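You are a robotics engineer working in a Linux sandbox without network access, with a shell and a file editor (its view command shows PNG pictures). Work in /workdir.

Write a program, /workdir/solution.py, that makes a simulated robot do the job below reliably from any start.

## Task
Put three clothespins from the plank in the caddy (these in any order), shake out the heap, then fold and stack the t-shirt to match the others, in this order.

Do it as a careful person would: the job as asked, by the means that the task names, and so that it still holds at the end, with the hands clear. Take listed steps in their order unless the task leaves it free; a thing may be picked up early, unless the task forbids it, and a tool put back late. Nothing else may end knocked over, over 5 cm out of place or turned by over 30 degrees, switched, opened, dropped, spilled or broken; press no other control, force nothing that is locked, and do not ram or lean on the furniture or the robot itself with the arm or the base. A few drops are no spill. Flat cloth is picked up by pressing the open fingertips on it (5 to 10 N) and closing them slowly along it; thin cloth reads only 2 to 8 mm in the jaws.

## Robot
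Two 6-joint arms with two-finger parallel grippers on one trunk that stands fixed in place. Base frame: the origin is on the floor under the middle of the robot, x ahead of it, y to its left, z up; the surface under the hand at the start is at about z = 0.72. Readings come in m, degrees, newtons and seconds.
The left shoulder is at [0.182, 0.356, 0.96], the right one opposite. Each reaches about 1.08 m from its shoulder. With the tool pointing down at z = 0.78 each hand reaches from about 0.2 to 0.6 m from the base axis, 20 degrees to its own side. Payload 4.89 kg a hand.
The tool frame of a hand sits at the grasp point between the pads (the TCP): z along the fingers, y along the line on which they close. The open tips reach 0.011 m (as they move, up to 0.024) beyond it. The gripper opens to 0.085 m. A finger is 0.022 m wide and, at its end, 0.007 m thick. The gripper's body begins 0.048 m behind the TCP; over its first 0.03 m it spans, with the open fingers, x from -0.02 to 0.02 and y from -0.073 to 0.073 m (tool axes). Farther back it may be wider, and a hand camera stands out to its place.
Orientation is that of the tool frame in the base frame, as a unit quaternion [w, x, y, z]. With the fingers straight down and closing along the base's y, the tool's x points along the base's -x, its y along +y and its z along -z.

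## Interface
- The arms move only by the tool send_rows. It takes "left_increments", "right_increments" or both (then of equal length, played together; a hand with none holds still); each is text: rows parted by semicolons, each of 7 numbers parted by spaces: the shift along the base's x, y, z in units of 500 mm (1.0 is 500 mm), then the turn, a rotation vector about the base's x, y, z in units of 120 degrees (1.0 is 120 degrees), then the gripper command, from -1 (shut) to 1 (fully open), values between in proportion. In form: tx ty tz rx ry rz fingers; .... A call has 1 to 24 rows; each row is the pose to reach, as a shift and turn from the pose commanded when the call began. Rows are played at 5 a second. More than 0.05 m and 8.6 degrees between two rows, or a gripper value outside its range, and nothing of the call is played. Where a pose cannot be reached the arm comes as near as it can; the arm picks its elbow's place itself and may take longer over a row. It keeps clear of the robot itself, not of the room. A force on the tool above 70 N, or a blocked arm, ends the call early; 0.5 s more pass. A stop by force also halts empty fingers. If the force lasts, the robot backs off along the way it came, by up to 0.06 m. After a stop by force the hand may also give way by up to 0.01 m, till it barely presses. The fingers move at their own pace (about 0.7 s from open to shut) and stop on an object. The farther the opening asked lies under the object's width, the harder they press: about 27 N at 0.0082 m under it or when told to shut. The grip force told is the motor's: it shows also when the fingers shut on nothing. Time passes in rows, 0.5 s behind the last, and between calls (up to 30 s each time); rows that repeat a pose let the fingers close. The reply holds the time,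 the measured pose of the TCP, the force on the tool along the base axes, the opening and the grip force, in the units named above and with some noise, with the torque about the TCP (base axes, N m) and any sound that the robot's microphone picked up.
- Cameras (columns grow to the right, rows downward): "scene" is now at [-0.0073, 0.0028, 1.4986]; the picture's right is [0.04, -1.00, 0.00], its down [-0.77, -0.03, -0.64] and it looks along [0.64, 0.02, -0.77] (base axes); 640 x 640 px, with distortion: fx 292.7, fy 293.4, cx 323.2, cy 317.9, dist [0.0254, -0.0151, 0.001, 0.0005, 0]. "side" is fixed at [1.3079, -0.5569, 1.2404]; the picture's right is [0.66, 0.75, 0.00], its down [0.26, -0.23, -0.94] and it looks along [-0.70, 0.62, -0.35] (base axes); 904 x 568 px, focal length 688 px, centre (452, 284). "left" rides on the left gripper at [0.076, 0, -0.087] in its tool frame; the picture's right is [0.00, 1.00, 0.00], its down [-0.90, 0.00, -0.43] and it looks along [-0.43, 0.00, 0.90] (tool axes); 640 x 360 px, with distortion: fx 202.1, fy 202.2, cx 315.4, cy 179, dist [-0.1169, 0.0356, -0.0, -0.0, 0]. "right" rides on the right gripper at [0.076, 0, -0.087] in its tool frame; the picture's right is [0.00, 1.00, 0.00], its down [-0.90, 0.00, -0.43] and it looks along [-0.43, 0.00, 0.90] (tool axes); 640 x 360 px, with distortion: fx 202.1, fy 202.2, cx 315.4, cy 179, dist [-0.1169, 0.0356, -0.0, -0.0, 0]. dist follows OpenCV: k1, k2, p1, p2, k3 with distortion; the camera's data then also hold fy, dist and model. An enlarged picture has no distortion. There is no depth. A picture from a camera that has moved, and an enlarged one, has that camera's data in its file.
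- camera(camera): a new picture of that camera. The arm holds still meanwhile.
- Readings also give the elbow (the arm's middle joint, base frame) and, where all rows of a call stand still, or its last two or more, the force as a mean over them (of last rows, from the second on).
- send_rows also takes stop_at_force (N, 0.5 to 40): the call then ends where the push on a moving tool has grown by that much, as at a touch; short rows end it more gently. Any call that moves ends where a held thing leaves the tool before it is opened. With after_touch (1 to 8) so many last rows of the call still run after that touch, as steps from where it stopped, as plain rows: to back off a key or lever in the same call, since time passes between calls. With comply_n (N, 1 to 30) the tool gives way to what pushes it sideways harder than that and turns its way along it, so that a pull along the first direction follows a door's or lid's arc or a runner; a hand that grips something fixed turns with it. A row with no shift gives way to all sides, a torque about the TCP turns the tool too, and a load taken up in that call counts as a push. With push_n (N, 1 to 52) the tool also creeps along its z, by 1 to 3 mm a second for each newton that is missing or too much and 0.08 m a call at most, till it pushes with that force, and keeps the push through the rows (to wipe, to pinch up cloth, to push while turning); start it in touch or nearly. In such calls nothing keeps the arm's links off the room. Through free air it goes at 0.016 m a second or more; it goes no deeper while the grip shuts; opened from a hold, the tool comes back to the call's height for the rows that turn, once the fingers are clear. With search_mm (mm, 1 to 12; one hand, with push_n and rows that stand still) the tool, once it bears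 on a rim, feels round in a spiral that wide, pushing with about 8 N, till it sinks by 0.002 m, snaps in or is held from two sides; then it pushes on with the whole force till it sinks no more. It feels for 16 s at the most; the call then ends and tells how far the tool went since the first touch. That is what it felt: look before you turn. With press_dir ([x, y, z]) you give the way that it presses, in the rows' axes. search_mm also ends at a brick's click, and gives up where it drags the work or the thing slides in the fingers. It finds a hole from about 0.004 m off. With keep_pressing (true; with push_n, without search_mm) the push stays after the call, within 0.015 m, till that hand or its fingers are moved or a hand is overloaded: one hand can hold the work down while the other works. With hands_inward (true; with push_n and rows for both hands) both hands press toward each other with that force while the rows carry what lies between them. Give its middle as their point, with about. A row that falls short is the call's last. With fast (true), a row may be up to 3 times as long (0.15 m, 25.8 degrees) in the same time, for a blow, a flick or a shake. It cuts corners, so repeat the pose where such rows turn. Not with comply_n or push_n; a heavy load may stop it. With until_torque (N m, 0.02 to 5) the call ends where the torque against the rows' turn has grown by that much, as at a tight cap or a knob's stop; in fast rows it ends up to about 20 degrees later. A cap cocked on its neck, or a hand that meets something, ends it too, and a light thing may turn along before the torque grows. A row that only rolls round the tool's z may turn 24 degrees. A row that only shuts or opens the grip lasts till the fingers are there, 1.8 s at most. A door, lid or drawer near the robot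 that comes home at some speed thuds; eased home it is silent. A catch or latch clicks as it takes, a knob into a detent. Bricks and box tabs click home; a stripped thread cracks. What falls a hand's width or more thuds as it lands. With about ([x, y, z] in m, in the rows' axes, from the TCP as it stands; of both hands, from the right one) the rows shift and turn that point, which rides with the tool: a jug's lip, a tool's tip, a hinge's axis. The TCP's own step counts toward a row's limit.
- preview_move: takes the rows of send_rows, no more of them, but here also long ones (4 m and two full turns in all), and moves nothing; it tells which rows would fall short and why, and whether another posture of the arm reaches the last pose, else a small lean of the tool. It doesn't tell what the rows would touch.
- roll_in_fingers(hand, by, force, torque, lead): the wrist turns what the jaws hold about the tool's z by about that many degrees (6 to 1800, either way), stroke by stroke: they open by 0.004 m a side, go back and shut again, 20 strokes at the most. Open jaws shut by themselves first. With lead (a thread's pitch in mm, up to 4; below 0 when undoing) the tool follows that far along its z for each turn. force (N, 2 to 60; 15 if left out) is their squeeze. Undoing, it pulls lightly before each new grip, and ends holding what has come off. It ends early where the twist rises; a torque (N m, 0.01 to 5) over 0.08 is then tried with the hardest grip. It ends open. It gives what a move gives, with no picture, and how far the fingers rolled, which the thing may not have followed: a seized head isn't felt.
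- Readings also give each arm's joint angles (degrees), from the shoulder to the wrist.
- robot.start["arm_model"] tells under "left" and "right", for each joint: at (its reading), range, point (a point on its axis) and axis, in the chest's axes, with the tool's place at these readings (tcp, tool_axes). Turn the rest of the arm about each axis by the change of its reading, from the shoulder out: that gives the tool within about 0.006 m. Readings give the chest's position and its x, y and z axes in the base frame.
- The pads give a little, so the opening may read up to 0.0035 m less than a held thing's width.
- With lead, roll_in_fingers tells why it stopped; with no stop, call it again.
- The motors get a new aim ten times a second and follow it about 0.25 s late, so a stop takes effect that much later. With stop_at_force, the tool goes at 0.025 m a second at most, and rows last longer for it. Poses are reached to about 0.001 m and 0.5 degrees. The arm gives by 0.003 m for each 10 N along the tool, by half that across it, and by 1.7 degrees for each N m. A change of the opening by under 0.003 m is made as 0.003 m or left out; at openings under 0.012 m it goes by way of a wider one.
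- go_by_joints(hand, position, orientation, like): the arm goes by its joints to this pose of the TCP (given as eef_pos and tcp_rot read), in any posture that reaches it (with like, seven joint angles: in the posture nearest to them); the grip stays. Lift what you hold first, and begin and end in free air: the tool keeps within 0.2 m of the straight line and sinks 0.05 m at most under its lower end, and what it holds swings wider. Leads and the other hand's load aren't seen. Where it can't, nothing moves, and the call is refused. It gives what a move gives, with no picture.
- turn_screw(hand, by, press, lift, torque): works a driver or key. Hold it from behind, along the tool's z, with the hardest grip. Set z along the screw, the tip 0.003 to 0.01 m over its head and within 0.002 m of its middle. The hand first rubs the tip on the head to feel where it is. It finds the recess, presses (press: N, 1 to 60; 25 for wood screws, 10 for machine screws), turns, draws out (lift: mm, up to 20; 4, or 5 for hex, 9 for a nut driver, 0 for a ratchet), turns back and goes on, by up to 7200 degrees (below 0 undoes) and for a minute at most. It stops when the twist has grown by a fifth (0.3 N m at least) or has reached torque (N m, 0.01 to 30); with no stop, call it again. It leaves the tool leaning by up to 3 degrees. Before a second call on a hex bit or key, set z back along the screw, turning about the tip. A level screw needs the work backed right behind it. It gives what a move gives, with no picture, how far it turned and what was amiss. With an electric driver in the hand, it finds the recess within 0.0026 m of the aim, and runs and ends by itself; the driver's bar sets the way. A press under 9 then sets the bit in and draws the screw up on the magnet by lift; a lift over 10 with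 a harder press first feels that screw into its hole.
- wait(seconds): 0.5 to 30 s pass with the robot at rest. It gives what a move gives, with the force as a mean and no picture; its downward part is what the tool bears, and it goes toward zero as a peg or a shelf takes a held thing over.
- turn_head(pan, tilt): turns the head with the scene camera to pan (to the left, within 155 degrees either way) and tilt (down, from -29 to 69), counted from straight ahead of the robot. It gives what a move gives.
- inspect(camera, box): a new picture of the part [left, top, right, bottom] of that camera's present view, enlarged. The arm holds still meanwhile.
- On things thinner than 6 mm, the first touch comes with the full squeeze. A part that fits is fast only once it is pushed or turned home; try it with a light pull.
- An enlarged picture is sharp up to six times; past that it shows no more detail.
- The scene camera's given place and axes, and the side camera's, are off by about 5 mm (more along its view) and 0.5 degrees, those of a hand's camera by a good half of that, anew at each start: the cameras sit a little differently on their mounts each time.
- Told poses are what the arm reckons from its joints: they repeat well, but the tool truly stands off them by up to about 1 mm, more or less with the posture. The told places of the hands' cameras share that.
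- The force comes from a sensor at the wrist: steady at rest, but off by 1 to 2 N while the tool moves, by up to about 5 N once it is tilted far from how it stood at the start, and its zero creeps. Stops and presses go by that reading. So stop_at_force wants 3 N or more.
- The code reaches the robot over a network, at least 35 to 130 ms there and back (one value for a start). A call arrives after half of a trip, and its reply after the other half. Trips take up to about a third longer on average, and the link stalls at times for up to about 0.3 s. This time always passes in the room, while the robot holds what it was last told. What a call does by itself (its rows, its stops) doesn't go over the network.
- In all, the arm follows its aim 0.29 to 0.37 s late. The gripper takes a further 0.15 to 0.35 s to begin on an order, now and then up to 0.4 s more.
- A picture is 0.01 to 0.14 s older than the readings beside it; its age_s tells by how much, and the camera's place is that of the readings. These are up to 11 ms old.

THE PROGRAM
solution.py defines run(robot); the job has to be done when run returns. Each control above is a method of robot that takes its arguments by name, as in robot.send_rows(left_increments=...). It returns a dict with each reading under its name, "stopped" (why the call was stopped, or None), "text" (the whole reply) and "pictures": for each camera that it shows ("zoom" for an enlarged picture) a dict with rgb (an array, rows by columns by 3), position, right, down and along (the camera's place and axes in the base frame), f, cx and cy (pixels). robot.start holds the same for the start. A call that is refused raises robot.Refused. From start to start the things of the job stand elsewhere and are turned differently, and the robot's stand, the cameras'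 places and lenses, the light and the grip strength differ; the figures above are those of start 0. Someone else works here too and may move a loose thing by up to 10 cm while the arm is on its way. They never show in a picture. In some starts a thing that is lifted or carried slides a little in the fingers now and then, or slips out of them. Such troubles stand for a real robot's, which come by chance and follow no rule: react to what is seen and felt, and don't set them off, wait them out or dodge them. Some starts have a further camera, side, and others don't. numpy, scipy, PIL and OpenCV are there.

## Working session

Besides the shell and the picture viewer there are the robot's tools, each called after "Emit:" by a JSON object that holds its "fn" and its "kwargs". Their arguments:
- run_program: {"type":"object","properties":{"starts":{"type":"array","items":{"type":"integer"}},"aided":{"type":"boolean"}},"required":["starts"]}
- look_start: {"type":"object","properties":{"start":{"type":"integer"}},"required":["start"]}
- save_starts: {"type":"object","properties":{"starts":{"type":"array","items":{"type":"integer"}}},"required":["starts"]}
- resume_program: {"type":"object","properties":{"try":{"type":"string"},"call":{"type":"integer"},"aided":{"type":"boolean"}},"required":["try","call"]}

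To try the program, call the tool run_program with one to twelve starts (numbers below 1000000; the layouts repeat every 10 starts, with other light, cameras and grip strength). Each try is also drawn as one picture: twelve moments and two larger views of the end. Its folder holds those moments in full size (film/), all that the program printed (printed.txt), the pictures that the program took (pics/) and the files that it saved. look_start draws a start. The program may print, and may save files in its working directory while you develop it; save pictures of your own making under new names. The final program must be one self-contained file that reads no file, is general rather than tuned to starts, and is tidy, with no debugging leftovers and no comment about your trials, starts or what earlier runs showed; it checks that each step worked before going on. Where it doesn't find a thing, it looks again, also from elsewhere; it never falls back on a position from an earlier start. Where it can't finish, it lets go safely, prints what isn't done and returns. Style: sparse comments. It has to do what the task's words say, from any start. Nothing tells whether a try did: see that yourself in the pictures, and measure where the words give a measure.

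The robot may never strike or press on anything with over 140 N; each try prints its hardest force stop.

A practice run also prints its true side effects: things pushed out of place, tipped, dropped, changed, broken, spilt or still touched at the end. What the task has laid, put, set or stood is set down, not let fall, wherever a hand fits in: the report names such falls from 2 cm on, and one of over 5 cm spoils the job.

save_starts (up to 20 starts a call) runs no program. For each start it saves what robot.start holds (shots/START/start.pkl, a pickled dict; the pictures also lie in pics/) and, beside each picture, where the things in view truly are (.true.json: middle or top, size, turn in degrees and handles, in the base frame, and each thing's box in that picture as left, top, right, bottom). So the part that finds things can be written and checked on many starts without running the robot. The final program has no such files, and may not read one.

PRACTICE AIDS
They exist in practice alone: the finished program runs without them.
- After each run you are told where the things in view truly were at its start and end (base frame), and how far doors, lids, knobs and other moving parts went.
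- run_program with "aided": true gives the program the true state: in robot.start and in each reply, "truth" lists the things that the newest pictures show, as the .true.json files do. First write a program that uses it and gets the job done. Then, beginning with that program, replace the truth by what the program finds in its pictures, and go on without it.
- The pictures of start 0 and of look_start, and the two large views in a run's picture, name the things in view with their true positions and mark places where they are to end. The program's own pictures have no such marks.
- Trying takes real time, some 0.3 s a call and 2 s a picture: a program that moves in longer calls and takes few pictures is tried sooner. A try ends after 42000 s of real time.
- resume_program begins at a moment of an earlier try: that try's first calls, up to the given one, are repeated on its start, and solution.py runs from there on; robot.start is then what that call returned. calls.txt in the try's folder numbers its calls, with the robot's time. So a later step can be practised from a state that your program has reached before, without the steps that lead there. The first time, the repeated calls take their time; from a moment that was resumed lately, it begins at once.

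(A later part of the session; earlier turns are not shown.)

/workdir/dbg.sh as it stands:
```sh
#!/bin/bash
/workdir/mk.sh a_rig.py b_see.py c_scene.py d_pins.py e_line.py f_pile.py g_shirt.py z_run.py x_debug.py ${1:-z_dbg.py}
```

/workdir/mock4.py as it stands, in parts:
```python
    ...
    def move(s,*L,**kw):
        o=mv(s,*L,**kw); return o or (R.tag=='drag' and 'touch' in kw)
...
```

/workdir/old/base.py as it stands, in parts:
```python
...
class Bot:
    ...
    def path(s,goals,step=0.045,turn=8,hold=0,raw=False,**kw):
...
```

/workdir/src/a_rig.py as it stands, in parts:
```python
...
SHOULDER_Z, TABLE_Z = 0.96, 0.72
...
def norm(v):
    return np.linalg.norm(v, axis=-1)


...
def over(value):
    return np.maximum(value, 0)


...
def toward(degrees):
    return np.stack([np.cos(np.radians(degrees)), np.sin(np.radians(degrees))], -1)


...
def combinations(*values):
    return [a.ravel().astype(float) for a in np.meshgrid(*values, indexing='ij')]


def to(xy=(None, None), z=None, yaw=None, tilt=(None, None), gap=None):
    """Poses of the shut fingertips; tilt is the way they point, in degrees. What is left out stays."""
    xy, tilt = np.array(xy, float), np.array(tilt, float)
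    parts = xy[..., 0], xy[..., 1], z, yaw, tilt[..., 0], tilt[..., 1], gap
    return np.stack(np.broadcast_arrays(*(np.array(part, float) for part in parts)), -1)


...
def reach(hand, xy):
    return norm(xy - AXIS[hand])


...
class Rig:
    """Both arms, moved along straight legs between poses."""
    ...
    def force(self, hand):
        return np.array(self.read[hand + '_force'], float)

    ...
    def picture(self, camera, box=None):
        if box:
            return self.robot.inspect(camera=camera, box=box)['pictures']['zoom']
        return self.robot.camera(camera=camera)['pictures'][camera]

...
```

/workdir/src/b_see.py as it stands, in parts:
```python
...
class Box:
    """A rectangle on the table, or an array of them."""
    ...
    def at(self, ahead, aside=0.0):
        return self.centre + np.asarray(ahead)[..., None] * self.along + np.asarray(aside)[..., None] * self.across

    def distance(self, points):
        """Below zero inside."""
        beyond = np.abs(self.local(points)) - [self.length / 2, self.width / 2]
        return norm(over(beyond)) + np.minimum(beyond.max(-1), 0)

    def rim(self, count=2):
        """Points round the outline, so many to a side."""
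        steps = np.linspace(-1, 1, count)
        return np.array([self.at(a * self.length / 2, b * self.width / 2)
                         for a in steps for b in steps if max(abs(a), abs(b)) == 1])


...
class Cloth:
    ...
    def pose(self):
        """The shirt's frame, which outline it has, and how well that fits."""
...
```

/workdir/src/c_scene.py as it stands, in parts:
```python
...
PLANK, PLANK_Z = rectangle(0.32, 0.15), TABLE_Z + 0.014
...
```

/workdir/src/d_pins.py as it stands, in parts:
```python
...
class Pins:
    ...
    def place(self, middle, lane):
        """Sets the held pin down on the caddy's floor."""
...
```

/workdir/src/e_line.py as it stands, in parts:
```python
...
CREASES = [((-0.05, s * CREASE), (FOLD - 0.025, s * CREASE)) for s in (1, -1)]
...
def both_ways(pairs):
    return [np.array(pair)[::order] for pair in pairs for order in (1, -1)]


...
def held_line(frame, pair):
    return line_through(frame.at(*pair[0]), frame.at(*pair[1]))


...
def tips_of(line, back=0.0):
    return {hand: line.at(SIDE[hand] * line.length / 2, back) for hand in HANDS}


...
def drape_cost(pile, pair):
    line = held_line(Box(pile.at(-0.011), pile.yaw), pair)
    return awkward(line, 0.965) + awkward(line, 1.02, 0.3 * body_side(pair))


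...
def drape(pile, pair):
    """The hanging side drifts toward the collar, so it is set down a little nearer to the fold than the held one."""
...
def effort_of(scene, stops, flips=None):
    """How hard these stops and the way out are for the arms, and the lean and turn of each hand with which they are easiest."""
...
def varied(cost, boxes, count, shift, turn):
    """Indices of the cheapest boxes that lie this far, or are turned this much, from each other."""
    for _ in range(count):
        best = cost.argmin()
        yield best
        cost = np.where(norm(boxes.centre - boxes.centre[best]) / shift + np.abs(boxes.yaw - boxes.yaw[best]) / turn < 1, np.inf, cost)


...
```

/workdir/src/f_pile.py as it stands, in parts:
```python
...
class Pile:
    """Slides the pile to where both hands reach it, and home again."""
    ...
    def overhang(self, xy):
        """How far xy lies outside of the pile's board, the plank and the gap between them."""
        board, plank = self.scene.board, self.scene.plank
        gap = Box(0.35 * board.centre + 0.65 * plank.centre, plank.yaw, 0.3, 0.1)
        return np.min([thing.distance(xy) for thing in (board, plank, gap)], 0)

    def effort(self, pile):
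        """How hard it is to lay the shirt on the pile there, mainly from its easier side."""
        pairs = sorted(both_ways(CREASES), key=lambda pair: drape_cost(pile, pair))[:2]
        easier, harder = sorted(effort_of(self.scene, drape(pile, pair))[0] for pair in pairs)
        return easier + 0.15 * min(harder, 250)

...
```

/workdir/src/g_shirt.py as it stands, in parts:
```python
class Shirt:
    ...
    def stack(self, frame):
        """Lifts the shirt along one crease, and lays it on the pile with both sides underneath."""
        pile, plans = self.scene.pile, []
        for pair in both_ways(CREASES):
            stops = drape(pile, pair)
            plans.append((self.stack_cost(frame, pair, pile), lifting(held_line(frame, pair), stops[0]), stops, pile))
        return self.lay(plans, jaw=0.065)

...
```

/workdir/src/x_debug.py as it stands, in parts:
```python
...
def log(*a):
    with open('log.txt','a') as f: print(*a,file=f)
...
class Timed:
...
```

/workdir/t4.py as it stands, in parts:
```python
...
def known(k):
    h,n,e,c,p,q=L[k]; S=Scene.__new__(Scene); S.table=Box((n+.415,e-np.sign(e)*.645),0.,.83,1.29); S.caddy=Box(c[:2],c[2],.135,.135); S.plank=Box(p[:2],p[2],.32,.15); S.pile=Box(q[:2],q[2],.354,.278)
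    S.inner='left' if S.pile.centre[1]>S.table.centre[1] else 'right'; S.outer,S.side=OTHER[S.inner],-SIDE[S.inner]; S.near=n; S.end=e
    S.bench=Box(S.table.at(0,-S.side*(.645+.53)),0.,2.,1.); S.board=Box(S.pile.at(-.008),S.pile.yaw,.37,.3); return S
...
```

View /workdir/v/m.jpg

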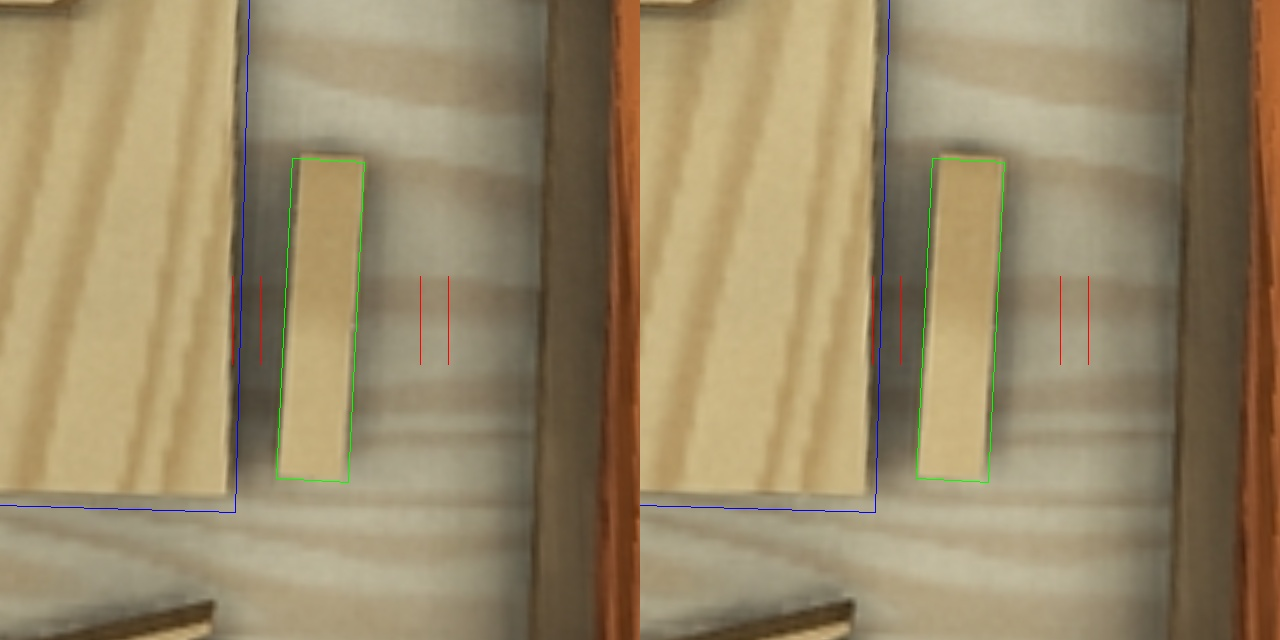

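```bash
cd /workdir && for k in 28 36; do echo == $k; awk '/^> draw_out/{f=1} f' runs/017_start$k/log.txt | grep -v ' came \| insp \|^> see_pile\|^< push\|^< drag' | cut -c1-190 | awk '/^> move_caddy/{exit} {print}' | grep -v 'rows [1-5] .*F\[ *-\?[01]\.[0-9]* *-\?[01]\.[0-9]* *-\?[01]\.[0-9]* *\] g[0-9./]*$' | tail -48; cat runs/017_start$k/printed.txt; done
```

```text
== 28
> draw_out () 
< see_pile Box([0.917 0.712] 0.0 0.354 0.278)
> drag ([0.917 0.782], 210.000, 0.180) 
  [76 send w6 t125.7+1.8] rows 7 l [0.914 0.78  0.797] F[ 0.4  0.4 -0.2] g0.0000/20 STOP stopped in row 5 (left hand): the force on the tool changed by as much as was asked; the commanded po
  [77 send w21 t127.5+4.2] rows 17 l [0.765 0.694 0.795] F[ 9.7  5.3 16.1] g0.0000/18
< see_pile Box([0.773 0.625] 2.9 0.354 0.278)
> push ([0.766 0.764], -107.086, 0.160, 0, 0.050) 
  [81 send w7 t137.2+3.1] rows 6 l [0.78  0.812 0.766] F[ 0.4 -0.1  0.6] g0.0000/22
  [82 send w23 t140.3+5.4] rows 23 l [0.729 0.645 0.888] F[-0.5  0.4 -0.4] g0.0000/22
< see_pile Box([0.756 0.469] 14.8 0.354 0.278)
> push ([0.9   0.621], 194.751, 0.180, 0, 0.050) 
  [85 send w8 t147.3+3.5] rows 6 l [0.946 0.633 0.822] F[0.2 0.  0. ] g0.0000/20
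  [86 send w9 t150.8+3.1] rows 6 l [0.946 0.633 0.766] F[0.1 0.3 0. ] g0.0000/20
  [87 send w21 t153.9+5.6] rows 24 l [0.759 0.584 0.887] F[-0.3  0.  -0.1] g0.0000/19
< see_pile Box([0.634 0.39 ] 33.1 0.354 0.278)
> push ([0.458 0.441], -56.874, 0.112, 0, 0.050) 
  [91 send w9 t164.2+3.7] rows 8 l [0.43  0.483 0.752] F[ 0.  -0.1  0.4] g0.0000/22
  [92 send w16 t167.9+4.6] rows 19 l [0.499 0.377 0.888] F[ 0.2  0.4 -0.5] g0.0000/22
< see_pile Box([0.707 0.35 ] 54.9 0.354 0.278)
snap 1 pile
> push_home (True) 
< see_pile Box([0.707 0.352] 54.9 0.354 0.278)
> push ([0.525 0.284], 54.947, 0.180, 22, 0.050) 
  [98 send w10 t175.9+3.4] rows 9 l [0.491 0.236 0.821] F[0.9 0.2 0. ] g0.0000/22
  [99 send w10 t179.3+3.7] rows 8 l [0.49  0.237 0.75 ] F[0.1 0.  0.1] g0.0000/21
  [100 send w21 t183.0+5.6] rows 24 l [0.602 0.396 0.886] F[ 0.2  0.5 -0.7] g0.0000/22
  [101 send w5 t188.6+2.2] rows 7 l [0.817 0.443 1.185] F[ 0.2 -0.1 -0.6] g0.0851/0
< see_pile Box([0.798 0.546] 66.7 0.354 0.278)
> push ([0.634 0.443], 66.689, 0.180, 22, 0.050) 
  [105 send w9 t193.1+3.9] rows 6 l [0.611 0.389 0.821] F[0.4 0.3 0.5] g0.0000/22
  [106 send w10 t197.0+3.6] rows 8 l [0.61  0.389 0.75 ] F[0.7 0.7 0.4] g0.0000/22
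  [107 send w18 t200.6+4.6] rows 24 l [0.678 0.577 0.759] F[0.3 0.5 0. ] g0.0011/0 STOP stopped in row 20 (left hand): the force on the tool passed its limit at 74 N (the readings are from a
! push stopped in row 20 (left hand): the force on the tool passed its limit at 74 N (the readings are from after the stop); the commanded pose is now the measured one
! push_home stopped in row 20 (left hand): the force on the tool passed its limit at 74 N (the readings are from after the stop); the commanded pose is now the measured one
Not done: putting the pile back (stopped in row 20 (left hand): the force on the tool passed its limit at 74 N (the readings are from after the stop); the commanded pose is now the measured one)
time 234.2 calls 122
== 36
  [92 send w6 t127.0+1.9] rows 7 r [ 0.369 -0.953  0.796] F[-0.5  0.4  0.7] g0.0000/18 STOP stopped in row 5 (right hand): the force on the tool changed by as much as was asked; the commande
  [93 send w24 t128.9+3.8] rows 16 r [ 0.368 -0.795  0.794] F[-1.2 -3.6  8.1] g0.0000/12
< see_pile Box([ 0.479 -0.774] -199.7 0.354 0.278)
> push ([ 0.367 -0.882], -289.667, 0.180, 0, 0.050) 
  [96 send w6 t134.4+2.9] rows 6 r [ 0.35  -0.929  0.822] F[-0.6  0.7  0.5] g0.0000/18
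  [97 send w7 t137.3+2.9] rows 6 r [ 0.35  -0.929  0.764] F[-0.7  1.   0.9] g0.0000/18
  [98 send w23 t140.2+5.5] rows 24 r [ 0.416 -0.746  0.887] F[-1.4  1.1 -0.5] g0.0000/18
< see_pile Box([ 0.583 -0.68 ] -232.5 0.354 0.278)
> push ([ 0.593 -0.874], -232.482, 0.180, 0, 0.050) 
  [103 send w5 t148.3+2.5] rows 6 r [ 0.624 -0.914  0.822] F[0.1 1.1 0.2] g0.0000/17
  [104 send w7 t150.8+3.0] rows 6 r [ 0.624 -0.914  0.765] F[-0.8  1.2 -0.1] g0.0000/16
  [105 send w22 t153.8+5.4] rows 24 r [ 0.505 -0.759  0.886] F[-0.5  1.   0.1] g0.0000/17
< see_pile Box([ 0.58  -0.543] -263.5 0.354 0.278)
> push ([ 0.731 -0.646], -193.489, 0.020, 0, 0.050) 
  [108 send w6 t160.8+3.0] rows 6 r [ 0.78  -0.659  0.821] F[-0.8  1.2 -0.3] g0.0000/18
  [109 send w8 t163.8+3.2] rows 7 r [ 0.78  -0.658  0.758] F[-0.3  1.3  0.3] g0.0000/18
  [110 send w8 t167.0+2.8] rows 11 r [ 0.746 -0.65   0.887] F[-0.6  0.4 -0.6] g0.0000/18
< see_pile Box([ 0.556 -0.53 ] -266.2 0.354 0.278)
> push ([ 0.567 -0.69 ], -246.169, 0.042, 0, 0.050) 
  [114 send w9 t175.3+2.9] rows 6 r [ 0.587 -0.737  0.765] F[-0.9  0.8  0. ] g0.0000/16
  [115 send w10 t178.2+3.2] rows 13 r [ 0.564 -0.684  0.887] F[-0.7  0.8 -0.5] g0.0000/16
< see_pile Box([ 0.541 -0.46 ] -271.5 0.354 0.278)
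snap 1 pile
> push_home (True) 
< see_pile Box([ 0.543 -0.459] -271.5 0.354 0.278)
> push ([ 0.547 -0.281], -111.519, 0.180, 22, 0.050) 
  [121 send w8 t185.1+3.5] rows 7 r [ 0.569 -0.227  0.82 ] F[-0.3  1.7 -1.8] g0.0000/17
  [122 send w9 t188.6+3.5] rows 8 r [ 0.57  -0.227  0.749] F[-0.1  1.3 -1.9] g0.0000/17
  [123 send w22 t192.1+5.5] rows 24 r [ 0.497 -0.408  0.885] F[-0.8  1.1 -2.2] g0.0000/17
  [124 send w4 t197.6+1.9] rows 6 r [ 0.513 -0.629  1.184] F[-0.2  1.6 -0.3] g0.0848/0
< see_pile Box([ 0.47  -0.619] -274.1 0.354 0.278)
> push ([ 0.373 -0.434], -94.090, 0.180, 22, 0.050) 
  [126 send w7 t199.5+3.2] rows 9 r [ 0.378 -0.375  0.82 ] F[-0.6  1.5 -1.2] g0.0000/18
  [127 send w10 t202.7+3.5] rows 8 r [ 0.377 -0.376  0.749] F[-0.4  1.5 -1.1] g0.0000/18
  [128 send w20 t206.2+5.5] rows 24 r [ 0.364 -0.57   0.885] F[-0.5  0.9 -1.2] g0.0000/18
  [129 send w5 t211.7+2.2] rows 7 r [ 0.508 -0.771  1.183] F[-0.1  0.9 -0.7] g0.0852/0
< see_pile Box([ 0.556 -0.717] -235.5 0.354 0.278)
> push ([ 0.671 -0.638], -165.464, 0.140, 22, 0.050) 
  [133 send w5 t215.1+2.3] rows 6 r [ 0.728 -0.624  0.82 ] F[ 0.4  2.3 -1.1] g0.0000/18
  [134 send w7 t217.4+3.0] rows 6 r [ 0.729 -0.624  0.763] F[ 1.4  2.7 -1.2] g0.0000/18
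  [135 send w20 t220.4+4.8] rows 21 r [ 0.578 -0.663  0.885] F[ 1.4  1.7 -1.7] g0.0000/18
< see_pile Box([ 0.443 -0.783] -219.5 0.354 0.278)
> push ([ 0.424 -0.586], -129.483, 0.180, 22, 0.050) 
  [138 send w6 t226.7+2.5] rows 8 r [ 0.461 -0.541  0.82 ] F[ 0.3  2.3 -1.5] g0.0000/18
  [139 send w8 t229.2+3.0] rows 6 r [ 0.462 -0.541  0.763] F[ 0.2  1.6 -1.3] g0.0000/18
  [140 send w14 t232.2+3.4] rows 24 r [ 0.368 -0.656  0.756] F[0.3 4.7 0.8] g0.0000/0 STOP stopped in row 15 (right hand): the force on the tool passed its limit at 89 N (the readings are fr
! push stopped in row 15 (right hand): the force on the tool passed its limit at 89 N (the readings are from after the stop); the commanded pose is now the measured one
! push_home stopped in row 15 (right hand): the force on the tool passed its limit at 89 N (the readings are from after the stop); the commanded pose is now the measured one
Not done: putting the pile back (stopped in row 15 (right hand): the force on the tool passed its limit at 89 N (the readings are from after the stop); the commanded pose is now the measured one)
time 258.4 calls 154
```

```bash
cd /workdir && python3 /tmp/a2.py 017 draw_out 14 20 28 26 36 23 >/dev/null; python3 -c "
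import cv2; print(cv2.imread('/workdir/v/m.jpg').shape)"
```

```text
(850, 2618, 3)
```

View /workdir/v/m.jpg

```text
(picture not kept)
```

```bash
cd /workdir && cat > /tmp/b4.py <<'E'
import sys; sys.path.insert(0,'/workdir')
from t4 import *
def lap(S,p):
    sh=(-1,)+(1,)*np.ndim(p.yaw)+(2,)
    return -np.minimum(p.distance(S.board.rim(5).reshape(sh)).min(0),S.board.distance(p.rim()).min(0))
for k in map(int,sys.argv[1:]):
    S=known(k); P=Pile(None,S); home=S.pile; scene=S
    print(k,'now',P.work.centre,P.work.yaw,'effort %.0f lap %.3f over %.3f'%(P.effort(P.work),lap(S,P.work),P.overhang(P.work.centre)))
    x, y, turn = combinations(np.arange(-0.4, 0.4, 0.02), np.arange(0, 0.5, 0.02), np.arange(-90, 91, 5))
    piles = Box(home.centre + np.stack([x, scene.side * y], -1), home.yaw + turn, home.length, home.width)
    for need in (.02,.04,.06):
        cost = 100 * np.hypot(x, y) + 100 * y + 0.3 * np.abs(turn) + 300 * over(P.overhang(piles.centre) + 0.01)+5000*over(need-lap(S,piles))
        cost += 1000 * over(scene.table.distance(piles.rim()).max(0) + 0.005)
        rough = cost + 1000 * np.min([drape_cost(piles, pair) for pair in both_ways(CREASES)], 0)
        places = [(cost[i], Box(piles.centre[i], piles.yaw[i], home.length, home.width)) for i in varied(rough, piles, 24, 0.045, 12)]
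        c,p=min(places, key=lambda place: place[0] + P.effort(place[1]))
        print('   need',need,p.centre,p.yaw,'cost %.0f effort %.0f lap %.3f over %.3f'%(c,P.effort(p),lap(S,p),P.overhang(p.centre)),[round(effort_of(S,drape(p,q))[0]) for q in both_ways(CREASES)],'Rout %.2f'%min(reach(S.outer,tips_of(held_line(p,q))[S.outer]) for q in both_ways(CREASES)),flush=True)
E
nproc; for k in 0 1 2 3 4 5 6 7 8 9; do (OMP_NUM_THREADS=1 python3 /tmp/b4.py $k > /tmp/b4_$k.txt 2>&1 &) ; done; sleep 100; cat /tmp/b4_?.txt
```

```text
2
0 now [0.693 0.352] 54.0 effort 21 lap -0.000 over 0.008
   need 0.02 [0.713 0.392] 54.0 cost 82 effort 31 lap 0.044 over -0.023 [4495, 23, 4981, 48] Rout 0.99
   need 0.04 [0.733 0.372] 54.0 cost 87 effort 28 lap 0.040 over -0.012 [4289, 20, 4987, 53] Rout 0.99
   need 0.06 [0.733 0.412] 64.0 cost 80 effort 60 lap 0.064 over -0.043 [4291, 22, 5984, 1145] Rout 1.00
1 now [0.698 0.352] 50.0 effort 24 lap 0.083 over -0.017
   need 0.02 [0.678 0.372] 55.0 cost 66 effort 26 lap 0.086 over -0.023 [3717, 29, 4226, 22] Rout 0.96
   need 0.04 [0.678 0.372] 55.0 cost 66 effort 26 lap 0.086 over -0.023 [3717, 29, 4226, 22] Rout 0.96
   need 0.06 [0.678 0.372] 55.0 cost 66 effort 26 lap 0.086 over -0.023 [3717, 29, 4226, 22] Rout 0.96
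2 now [0.691 0.233] -81.0 effort 13 lap 0.108 over -0.032
   need 0.02 [0.751 0.193] 69.0 cost 37 effort 26 lap 0.090 over -0.089 [1581, 43, 3473, 20] Rout 0.82
   need 0.04 [0.751 0.193] 69.0 cost 37 effort 26 lap 0.090 over -0.089 [1581, 43, 3473, 20] Rout 0.82
   need 0.06 [0.751 0.193] 69.0 cost 37 effort 26 lap 0.090 over -0.089 [1581, 43, 3473, 20] Rout 0.82
3 now [ 0.608 -0.47 ] 103.0 effort 19 lap 0.014 over -0.025
   need 0.02 [ 0.648 -0.51 ] 108.0 cost 86 effort 38 lap 0.065 over -0.057 [2786, 31, 4714, 53] Rout 0.91
   need 0.04 [ 0.648 -0.51 ] 108.0 cost 86 effort 38 lap 0.065 over -0.057 [2786, 31, 4714, 53] Rout 0.91
   need 0.06 [ 0.648 -0.51 ] 108.0 cost 86 effort 38 lap 0.065 over -0.057 [2786, 31, 4714, 53] Rout 0.91
4 now [0.725 0.323] 51.0 effort 21 lap 0.079 over -0.023
   need 0.02 [0.725 0.343] 51.0 cost 70 effort 24 lap 0.092 over -0.022 [3955, 21, 4342, 23] Rout 0.97
   need 0.04 [0.725 0.343] 51.0 cost 70 effort 24 lap 0.092 over -0.022 [3955, 21, 4342, 23] Rout 0.97
   need 0.06 [0.725 0.343] 51.0 cost 70 effort 24 lap 0.092 over -0.022 [3955, 21, 4342, 23] Rout 0.97
5 now [0.69 0.37] 50.0 effort 24 lap 0.063 over -0.000
   need 0.02 [0.71 0.33] 55.0 cost 84 effort 19 lap 0.039 over -0.020 [3255, 16, 4099, 22] Rout 0.94
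   need 0.04 [0.71 0.35] 50.0 cost 79 effort 23 lap 0.060 over -0.020 [4033, 20, 4145, 23] Rout 0.97
   need 0.06 [0.71 0.35] 50.0 cost 79 effort 23 lap 0.060 over -0.020 [4033, 20, 4145, 23] Rout 0.97
6 now [ 0.634 -0.5  ] 106.0 effort 32 lap -0.020 over 0.038
   need 0.02 [ 0.554 -0.54 ] 111.0 cost 93 effort 59 lap 0.025 over -0.001 [2925, 736, 3917, 22] Rout 0.91
   need 0.04 [ 0.554 -0.56 ] 111.0 cost 86 effort 81 lap 0.045 over -0.021 [3316, 798, 4243, 44] Rout 0.93
   need 0.06 [ 0.574 -0.58 ] 111.0 cost 83 effort 96 lap 0.066 over -0.041 [3789, 722, 4814, 58] Rout 0.95
7 now [0.72 0.32] 52.0 effort 26 lap 0.103 over -0.046
   need 0.02 [0.68 0.34] 57.0 cost 44 effort 22 lap 0.119 over -0.022 [3004, 27, 3875, 18] Rout 0.93
   need 0.04 [0.68 0.34] 57.0 cost 44 effort 22 lap 0.119 over -0.022 [3004, 27, 3875, 18] Rout 0.93
   need 0.06 [0.68 0.34] 57.0 cost 44 effort 22 lap 0.119 over -0.022 [3004, 27, 3875, 18] Rout 0.93
8 now [0.677 0.37 ] 51.0 effort 26 lap 0.001 over -0.009
   need 0.02 [0.717 0.37 ] 51.0 cost 88 effort 25 lap 0.026 over -0.016 [4387, 21, 4581, 23] Rout 0.99
   need 0.04 [0.717 0.39 ] 51.0 cost 85 effort 41 lap 0.041 over -0.036 [4761, 38, 4847, 36] Rout 1.00
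   need 0.06 [0.657 0.45 ] -89.0 cost 99 effort 51 lap 0.068 over 0.019 [940, 4435, 14, 2718] Rout 0.84
9 now [0.692 0.341] 53.0 effort 20 lap 0.074 over -0.061
   need 0.02 [0.672 0.341] 58.0 cost 71 effort 18 lap 0.069 over -0.063 [2879, 15, 3823, 19] Rout 0.92
   need 0.04 [0.672 0.341] 58.0 cost 71 effort 18 lap 0.069 over -0.063 [2879, 15, 3823, 19] Rout 0.92
   need 0.06 [0.672 0.341] 58.0 cost 71 effort 18 lap 0.069 over -0.063 [2879, 15, 3823, 19] Rout 0.92
```

```bash
cd /workdir && cat > src/z_t36.py <<'E'
def run(robot):
    robot=Timed(robot); rig=Rig(robot); h='right'
    rig.pose[h][6]=rig.sent[h][6]=0
    log(rig.pose[h])
    board=Box(Box((.474,-.88),181.).at(-.008),181.,.37,.3); plank=Box((.581,-.614),1.,.32,.15)
    xy,way=np.array([.424,-.586]),-129.483
    path = xy + np.append(np.arange(-.05, .18 - 0.014, 0.012), .17)[:, None] * toward(way)
    room = np.minimum(plank.distance(path), board.distance(path))
    height = np.interp(room, (0.03, 0.05), (PLANK_Z, TABLE_Z)) + 0.007
    log(height)
    for i in range(1,len(path),2):
        t=rig.move(*({h: to(p,l)} for p,l in zip(path[i:i+2],height[i:i+2])),touch=10)
        log(rig.read[h+'_joint angles'],rig.read[h+'_moment'])
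        if t: break
    cv2.imwrite('hand.jpg',rig.picture(h)['rgb'][...,::-1])
    robot.turn_head(pan=-55,tilt=50)
    cv2.imwrite('scene.jpg',rig.picture('scene')['rgb'][...,::-1])
E
./dbg.sh z_t36.py; sed -n 136,142p runs/017_start36/calls.txt
```

```text
136 226.7 s send_rows
137 226.7 s camera
138 229.2 s send_rows
139 232.2 s send_rows
140 235.6 s send_rows
141 238.0 s send_rows
142 238.1 s camera
```

Emit:
{"fn": "resume_program", "kwargs": {"try": "017_start36", "call": 139}}

```text
start 36: the program ran to its end; ended at 242 s after 8 calls; force stops 0; side effects: crew pile was pushed out of place; crew pile is still touched; picture: runs/018_start36/film.png
truly, at the start (base frame, m): clothespin middle [0.311, -0.368, 0.728], turned 148.0 degrees; peg tub top [0.835, -0.808, 0.724], turned 100.0 degrees; clothespin middle [0.326, -0.452, 0.728], turned 164.0 degrees; clothespin middle [0.551, -0.615, 0.742], turned -89.0 degrees; orange t-shirt middle [0.784, 0.017, 0.764], its own corners (two of the hem, then the upper outer ends) [[0.692, 0.039, 0.724], [0.8, 0.032, 0.722], [0.668, -0.08, 0.732], [0.738, 0.095, 0.721]], the middle of its top edge [0.879, -0.048, 0.724], 12% lying open; plank middle [0.581, -0.614, 0.727], turned -89.0 degrees; folded orange t-shirt middle [0.474, -0.88, 0.763], turned -89.0 degrees
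truly, at the end (base frame, m): clothespin middle [0.837, -0.789, 0.732], turned 7.0 degrees; peg tub top [0.848, -0.817, 0.724], turned 94.0 degrees; clothespin middle [0.848, -0.848, 0.732], turned -178.0 degrees; clothespin middle [0.845, -0.819, 0.732], turned -175.0 degrees; orange t-shirt middle [0.784, 0.017, 0.764], its own corners (two of the hem, then the upper outer ends) [[0.692, 0.039, 0.724], [0.8, 0.032, 0.722], [0.668, -0.08, 0.732], [0.738, 0.095, 0.721]], the middle of its top edge [0.879, -0.048, 0.724], 12% lying open; plank middle [0.582, -0.616, 0.727], turned -89.0 degrees; folded orange t-shirt middle [0.439, -0.824, 0.741], turned -120.0 degrees; folded orange t-shirt middle [0.444, -0.829, 0.767], turned -116.0 degrees; shirt board middle [0.482, -0.884, 0.727], turned -90.0 degrees
```

```bash
cd /workdir && cut -c1-230 runs/018_start36/log.txt; python3 -c "
import cv2,numpy as np
a=cv2.imread('runs/018_start36/hand.jpg'); b=cv2.imread('runs/018_start36/scene.jpg')
cv2.imwrite('v/m.jpg',np.hstack([np.vstack([a,np.zeros((280,640,3),np.uint8)]),b]))"
```

```text
[  0.456  -0.549   0.741  50.52  -13.795 -16.962   0.   ]
[0.741 0.741 0.741 0.741 0.741 0.741 0.741 0.741 0.741 0.738 0.733 0.727 0.727 0.727 0.727 0.73  0.736 0.741 0.741]
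  [1 send w4 t232.2+1.5] rows 2 r [ 0.446 -0.559  0.763] F[ 0.4  2.3 -1.7] g0.0000/18
[-26.2, 22.6, 0.0, 132.2, 149.2, 111.3, -75.7] [-0.35, 0.14, 0.06]
  [2 send w6 t233.7+1.6] rows 2 r [ 0.43  -0.576  0.764] F[ 0.8  4.  -0.7] g0.0000/12
[-29.3, 21.9, 0.0, 134.2, 151.6, 111.6, -79.0] [-0.33, 0.14, 0.06]
  [3 send w7 t235.3+1.6] rows 2 r [ 0.415 -0.595  0.764] F[ 2.3  3.8 -0.1] g0.0000/18
[-32.7, 21.5, 0.0, 136.0, 154.3, 111.8, -82.6] [-0.4, 0.2, 0.04]
  [4 send w6 t236.9+1.7] rows 2 r [ 0.4   -0.613  0.764] F[0.9 5.2 0.5] g0.0000/18
[-36.0, 21.1, 0.0, 137.5, 156.8, 111.9, -86.2] [-0.34, 0.14, 0.04]
  [5 send w7 t238.6+1.4] rows 2 r [ 0.393 -0.623  0.761] F[ 0.2  2.2 -0.8] g0.0000/18 STOP stopped in row 2 (right hand): the force on the tool changed by as much as was asked; the commanded pose now lies on the row's line, as far
[-37.7, 21.6, 0.0, 138.2, 158.6, 112.1, -88.0] [-0.3, 0.14, 0.04]
  [6 came w1 t240.0+0.0] right
  [7 turn w5 t240.0+1.6] 
  [8 came w2 t241.6+0.0] scene
```

View /workdir/v/m.jpg

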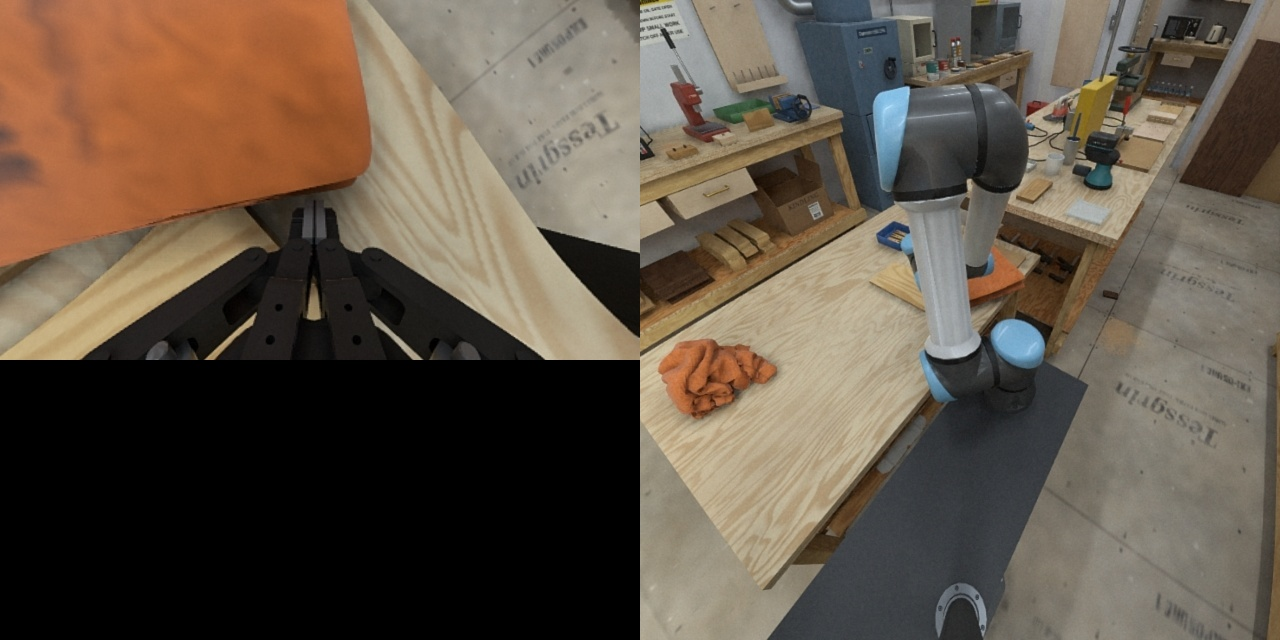

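```bash
cd /workdir && cat > src/z_t36.py <<'E'
def run(robot):
    robot=Timed(robot); rig=Rig(robot); h='right'
    rig.pose[h][6]=rig.sent[h][6]=0
    xy,way=np.array([.424,-.586]),-129.483
    rig.move({h:to(xy+.04*toward(way),.741)},touch=10)
    for s in np.arange(.043,.1,.003):
        rig.move({h:to(xy+s*toward(way),.741),'rows':2})
        log(s,rig.read[h+'_joint angles'],rig.read[h+'_moment'])
        if norm(rig.force(h))>12: break
    cv2.imwrite('hand.jpg',rig.picture(h)['rgb'][...,::-1])
    p=np.array([.35,-.5]); 
    rig.move({'left':to((.62,-.1),1.0,-120,40*toward(-120))})
    cv2.imwrite('left.jpg',rig.picture('left')['rgb'][...,::-1])
    for z in np.arange(.740,.725,-.002):
        if norm(rig.force(h))>12: break
        rig.move({h:to(z=z),'rows':2}); log(z,rig.read[h+'_joint angles'],rig.read[h+'_moment'])
E
./dbg.sh z_t36.py
```

```text
(no output)
```

Emit:
{"fn": "resume_program", "kwargs": {"try": "017_start36", "call": 139}}

```text
start 36: the program ran to its end; ended at 262 s after 26 calls; force stops 0; side effects: crew pile was pushed out of place; crew pile is still touched; picture: runs/019_start36/film.png
truly, at the start (base frame, m): clothespin middle [0.311, -0.368, 0.728], turned 148.0 degrees; peg tub top [0.835, -0.808, 0.724], turned 100.0 degrees; clothespin middle [0.326, -0.452, 0.728], turned 164.0 degrees; clothespin middle [0.551, -0.615, 0.742], turned -89.0 degrees; orange t-shirt middle [0.784, 0.017, 0.764], its own corners (two of the hem, then the upper outer ends) [[0.692, 0.039, 0.724], [0.8, 0.032, 0.722], [0.668, -0.08, 0.732], [0.738, 0.095, 0.721]], the middle of its top edge [0.879, -0.048, 0.724], 12% lying open; plank middle [0.581, -0.614, 0.727], turned -89.0 degrees; folded orange t-shirt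 middle [0.474, -0.88, 0.763], turned -89.0 degrees
truly, at the end (base frame, m): clothespin middle [0.837, -0.789, 0.732], turned 7.0 degrees; peg tub top [0.848, -0.817, 0.724], turned 94.0 degrees; clothespin middle [0.848, -0.848, 0.732], turned -178.0 degrees; clothespin middle [0.845, -0.819, 0.732], turned -175.0 degrees; orange t-shirt middle [0.784, 0.017, 0.764], its own corners (two of the hem, then the upper outer ends) [[0.692, 0.039, 0.724], [0.8, 0.032, 0.722], [0.668, -0.08, 0.732], [0.738, 0.095, 0.721]], the middle of its top edge [0.879, -0.048, 0.724], 12% lying open; folded orange t-shirt middle [0.433, -0.839, 0.744], turned -116.0 degrees; folded orange t-shirt middle [0.437, -0.844, 0.774], turned -112.0 degrees; plank middle [0.582, -0.616, 0.727], turned -89.0 degrees; shirt board middle [0.482, -0.885, 0.727], turned -90.0 degrees
```

```bash
cd /workdir && cut -c1-200 runs/019_start36/log.txt; python3 -c "
import cv2,numpy as np
a=cv2.imread('runs/019_start36/hand.jpg'); b=cv2.imread('runs/019_start36/left.jpg')
cv2.imwrite('v/m.jpg',np.hstack([a,b]))"
```

```text
  [1 send w16 t232.2+4.2] rows 2 r [ 0.404 -0.609  0.764] F[ 1.4  3.3 -0.9] g0.0000/18
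  [2 send w4 t236.4+1.0] rows 2 r [ 0.402 -0.612  0.764] F[ 0.5  4.2 -0.9] g0.0000/18
0.043 [-35.6, 21.1, 0.0, 137.3, 156.5, 111.9, -85.8] [-0.3, 0.14, 0.03]
  [3 send w4 t237.4+1.1] rows 2 r [ 0.4   -0.614  0.764] F[ 0.8  4.2 -0.8] g0.0000/18
0.046 [-36.1, 21.2, 0.0, 137.5, 156.9, 111.9, -86.3] [-0.34, 0.12, 0.05]
  [4 send w4 t238.5+1.0] rows 2 r [ 0.398 -0.616  0.763] F[ 0.6  4.3 -0.5] g0.0000/18
0.049 [-36.5, 21.2, 0.0, 137.7, 157.3, 112.0, -86.8] [-0.36, 0.07, 0.07]
  [5 send w4 t239.5+1.1] rows 2 r [ 0.396 -0.619  0.764] F[ 1.   4.9 -0.8] g0.0000/18
0.052000000000000005 [-37.0, 21.1, 0.0, 137.9, 157.6, 112.0, -87.3] [-0.45, 0.08, 0.1]
  [6 send w4 t240.6+1.0] rows 2 r [ 0.395 -0.621  0.764] F[ 0.2  5.3 -1.1] g0.0000/18
0.05500000000000001 [-37.3, 21.1, 0.0, 138.1, 157.9, 112.0, -87.7] [-0.41, 0.09, 0.09]
  [7 send w8 t241.6+1.1] rows 2 r [ 0.393 -0.623  0.764] F[1.  5.7 0. ] g0.0000/18
0.05800000000000001 [-37.8, 21.1, 0.0, 138.2, 158.2, 112.0, -88.1] [-0.37, 0.15, 0.02]
  [8 send w4 t242.7+1.0] rows 2 r [ 0.391 -0.625  0.764] F[0.6 5.7 0. ] g0.0000/17
0.06100000000000001 [-38.2, 21.1, 0.0, 138.4, 158.5, 112.0, -88.6] [-0.35, 0.05, 0.08]
  [9 send w5 t243.7+1.0] rows 2 r [ 0.389 -0.628  0.764] F[ 0.7  5.1 -0.8] g0.0000/18
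0.06400000000000002 [-38.7, 21.0, 0.0, 138.5, 158.9, 112.0, -89.1] [-0.28, 0.12, 0.04]
  [10 send w4 t244.7+1.1] rows 2 r [ 0.387 -0.63   0.764] F[0.6 5.9 0.3] g0.0000/18
0.06700000000000002 [-39.1, 21.1, 0.0, 138.7, 159.3, 112.0, -89.6] [-0.28, 0.06, 0.04]
  [11 send w5 t245.8+1.0] rows 2 r [ 0.386 -0.632  0.764] F[ 0.7  5.5 -0.6] g0.0000/18
0.07000000000000002 [-39.5, 20.9, 0.0, 138.8, 159.4, 112.0, -90.0] [-0.3, 0.13, 0.04]
  [12 send w5 t246.8+1.1] rows 2 r [ 0.384 -0.635  0.764] F[1.5 5.7 0. ] g0.0000/18
0.07300000000000002 [-40.0, 21.0, 0.0, 138.9, 159.8, 112.0, -90.5] [-0.29, 0.14, 0.03]
  [13 send w5 t247.9+1.0] rows 2 r [ 0.382 -0.637  0.764] F[1.3 6.4 0.4] g0.0000/18
0.07600000000000003 [-40.4, 21.0, 0.0, 139.1, 160.0, 112.0, -90.9] [-0.32, 0.11, 0.04]
  [14 send w5 t248.9+1.1] rows 2 r [ 0.38  -0.639  0.764] F[1.8 4.4 0. ] g0.0000/18
0.07900000000000003 [-40.9, 20.9, 0.0, 139.3, 160.5, 112.0, -91.5] [-0.31, 0.11, 0.04]
  [15 send w5 t250.0+1.0] rows 2 r [ 0.378 -0.641  0.764] F[ 1.1  5.5 -0.3] g0.0000/18
0.08200000000000003 [-41.3, 21.0, 0.0, 139.4, 160.8, 112.0, -92.0] [-0.32, 0.09, 0.05]
  [16 send w5 t251.0+1.1] rows 2 r [ 0.376 -0.643  0.764] F[ 1.8  5.3 -0.1] g0.0000/18
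0.08500000000000003 [-41.8, 20.8, 0.0, 139.7, 161.1, 111.9, -92.5] [-0.36, 0.05, 0.1]
  [17 send w5 t252.1+1.0] rows 2 r [ 0.374 -0.646  0.765] F[1.7 7.3 0.6] g0.0000/17
0.08800000000000004 [-42.2, 20.8, 0.0, 139.8, 161.3, 111.9, -93.0] [-0.39, 0.05, 0.08]
  [18 send w5 t253.1+1.1] rows 2 r [ 0.373 -0.647  0.765] F[1.8 7.2 1. ] g0.0000/18
0.09100000000000004 [-42.5, 20.7, 0.0, 139.9, 161.5, 111.9, -93.3] [-0.34, 0.07, 0.07]
  [19 send w5 t254.2+1.0] rows 2 r [ 0.371 -0.65   0.765] F[3.1 8.3 3.1] g0.0000/18
0.09400000000000004 [-43.0, 20.7, 0.0, 140.0, 161.9, 111.8, -93.9] [-0.33, 0.01, 0.1]
  [20 send w6 t255.2+1.0] rows 2 r [ 0.369 -0.652  0.765] F[1.9 7.8 3.2] g0.0000/18
0.09700000000000004 [-43.5, 20.7, 0.0, 140.1, 162.1, 111.9, -94.4] [-0.36, 0.0, 0.14]
  [21 send w5 t256.2+1.1] rows 2 r [ 0.367 -0.655  0.765] F[2.1 7.6 3.1] g0.0000/18
0.10000000000000005 [-44.0, 20.7, 0.0, 140.3, 162.5, 111.9, -94.9] [-0.3, 0.03, 0.1]
  [22 came w1 t257.3+0.0] right
  [23 send w10 t257.3+2.3] rows 8 l [ 0.626 -0.087  1.018] F[ 1.6 -0.1  1.6] g0.0852/0
  [24 came w2 t259.6+0.0] left
  [25 send w4 t259.6+1.1] rows 2 r [ 0.366 -0.655  0.765] F[-0.4  7.5  5.7] g0.0000/18
0.74 [-44.0, 20.8, 0.0, 140.2, 162.5, 112.0, -94.8] [-0.37, 0.07, 0.09]
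  [26 send w4 t260.7+1.0] rows 2 r [ 0.366 -0.655  0.765] F[-2.1  5.6 11.3] g0.0000/18
0.738 [-43.8, 21.0, 0.0, 140.2, 162.7, 112.3, -94.6] [-0.46, 0.14, 0.06]
```

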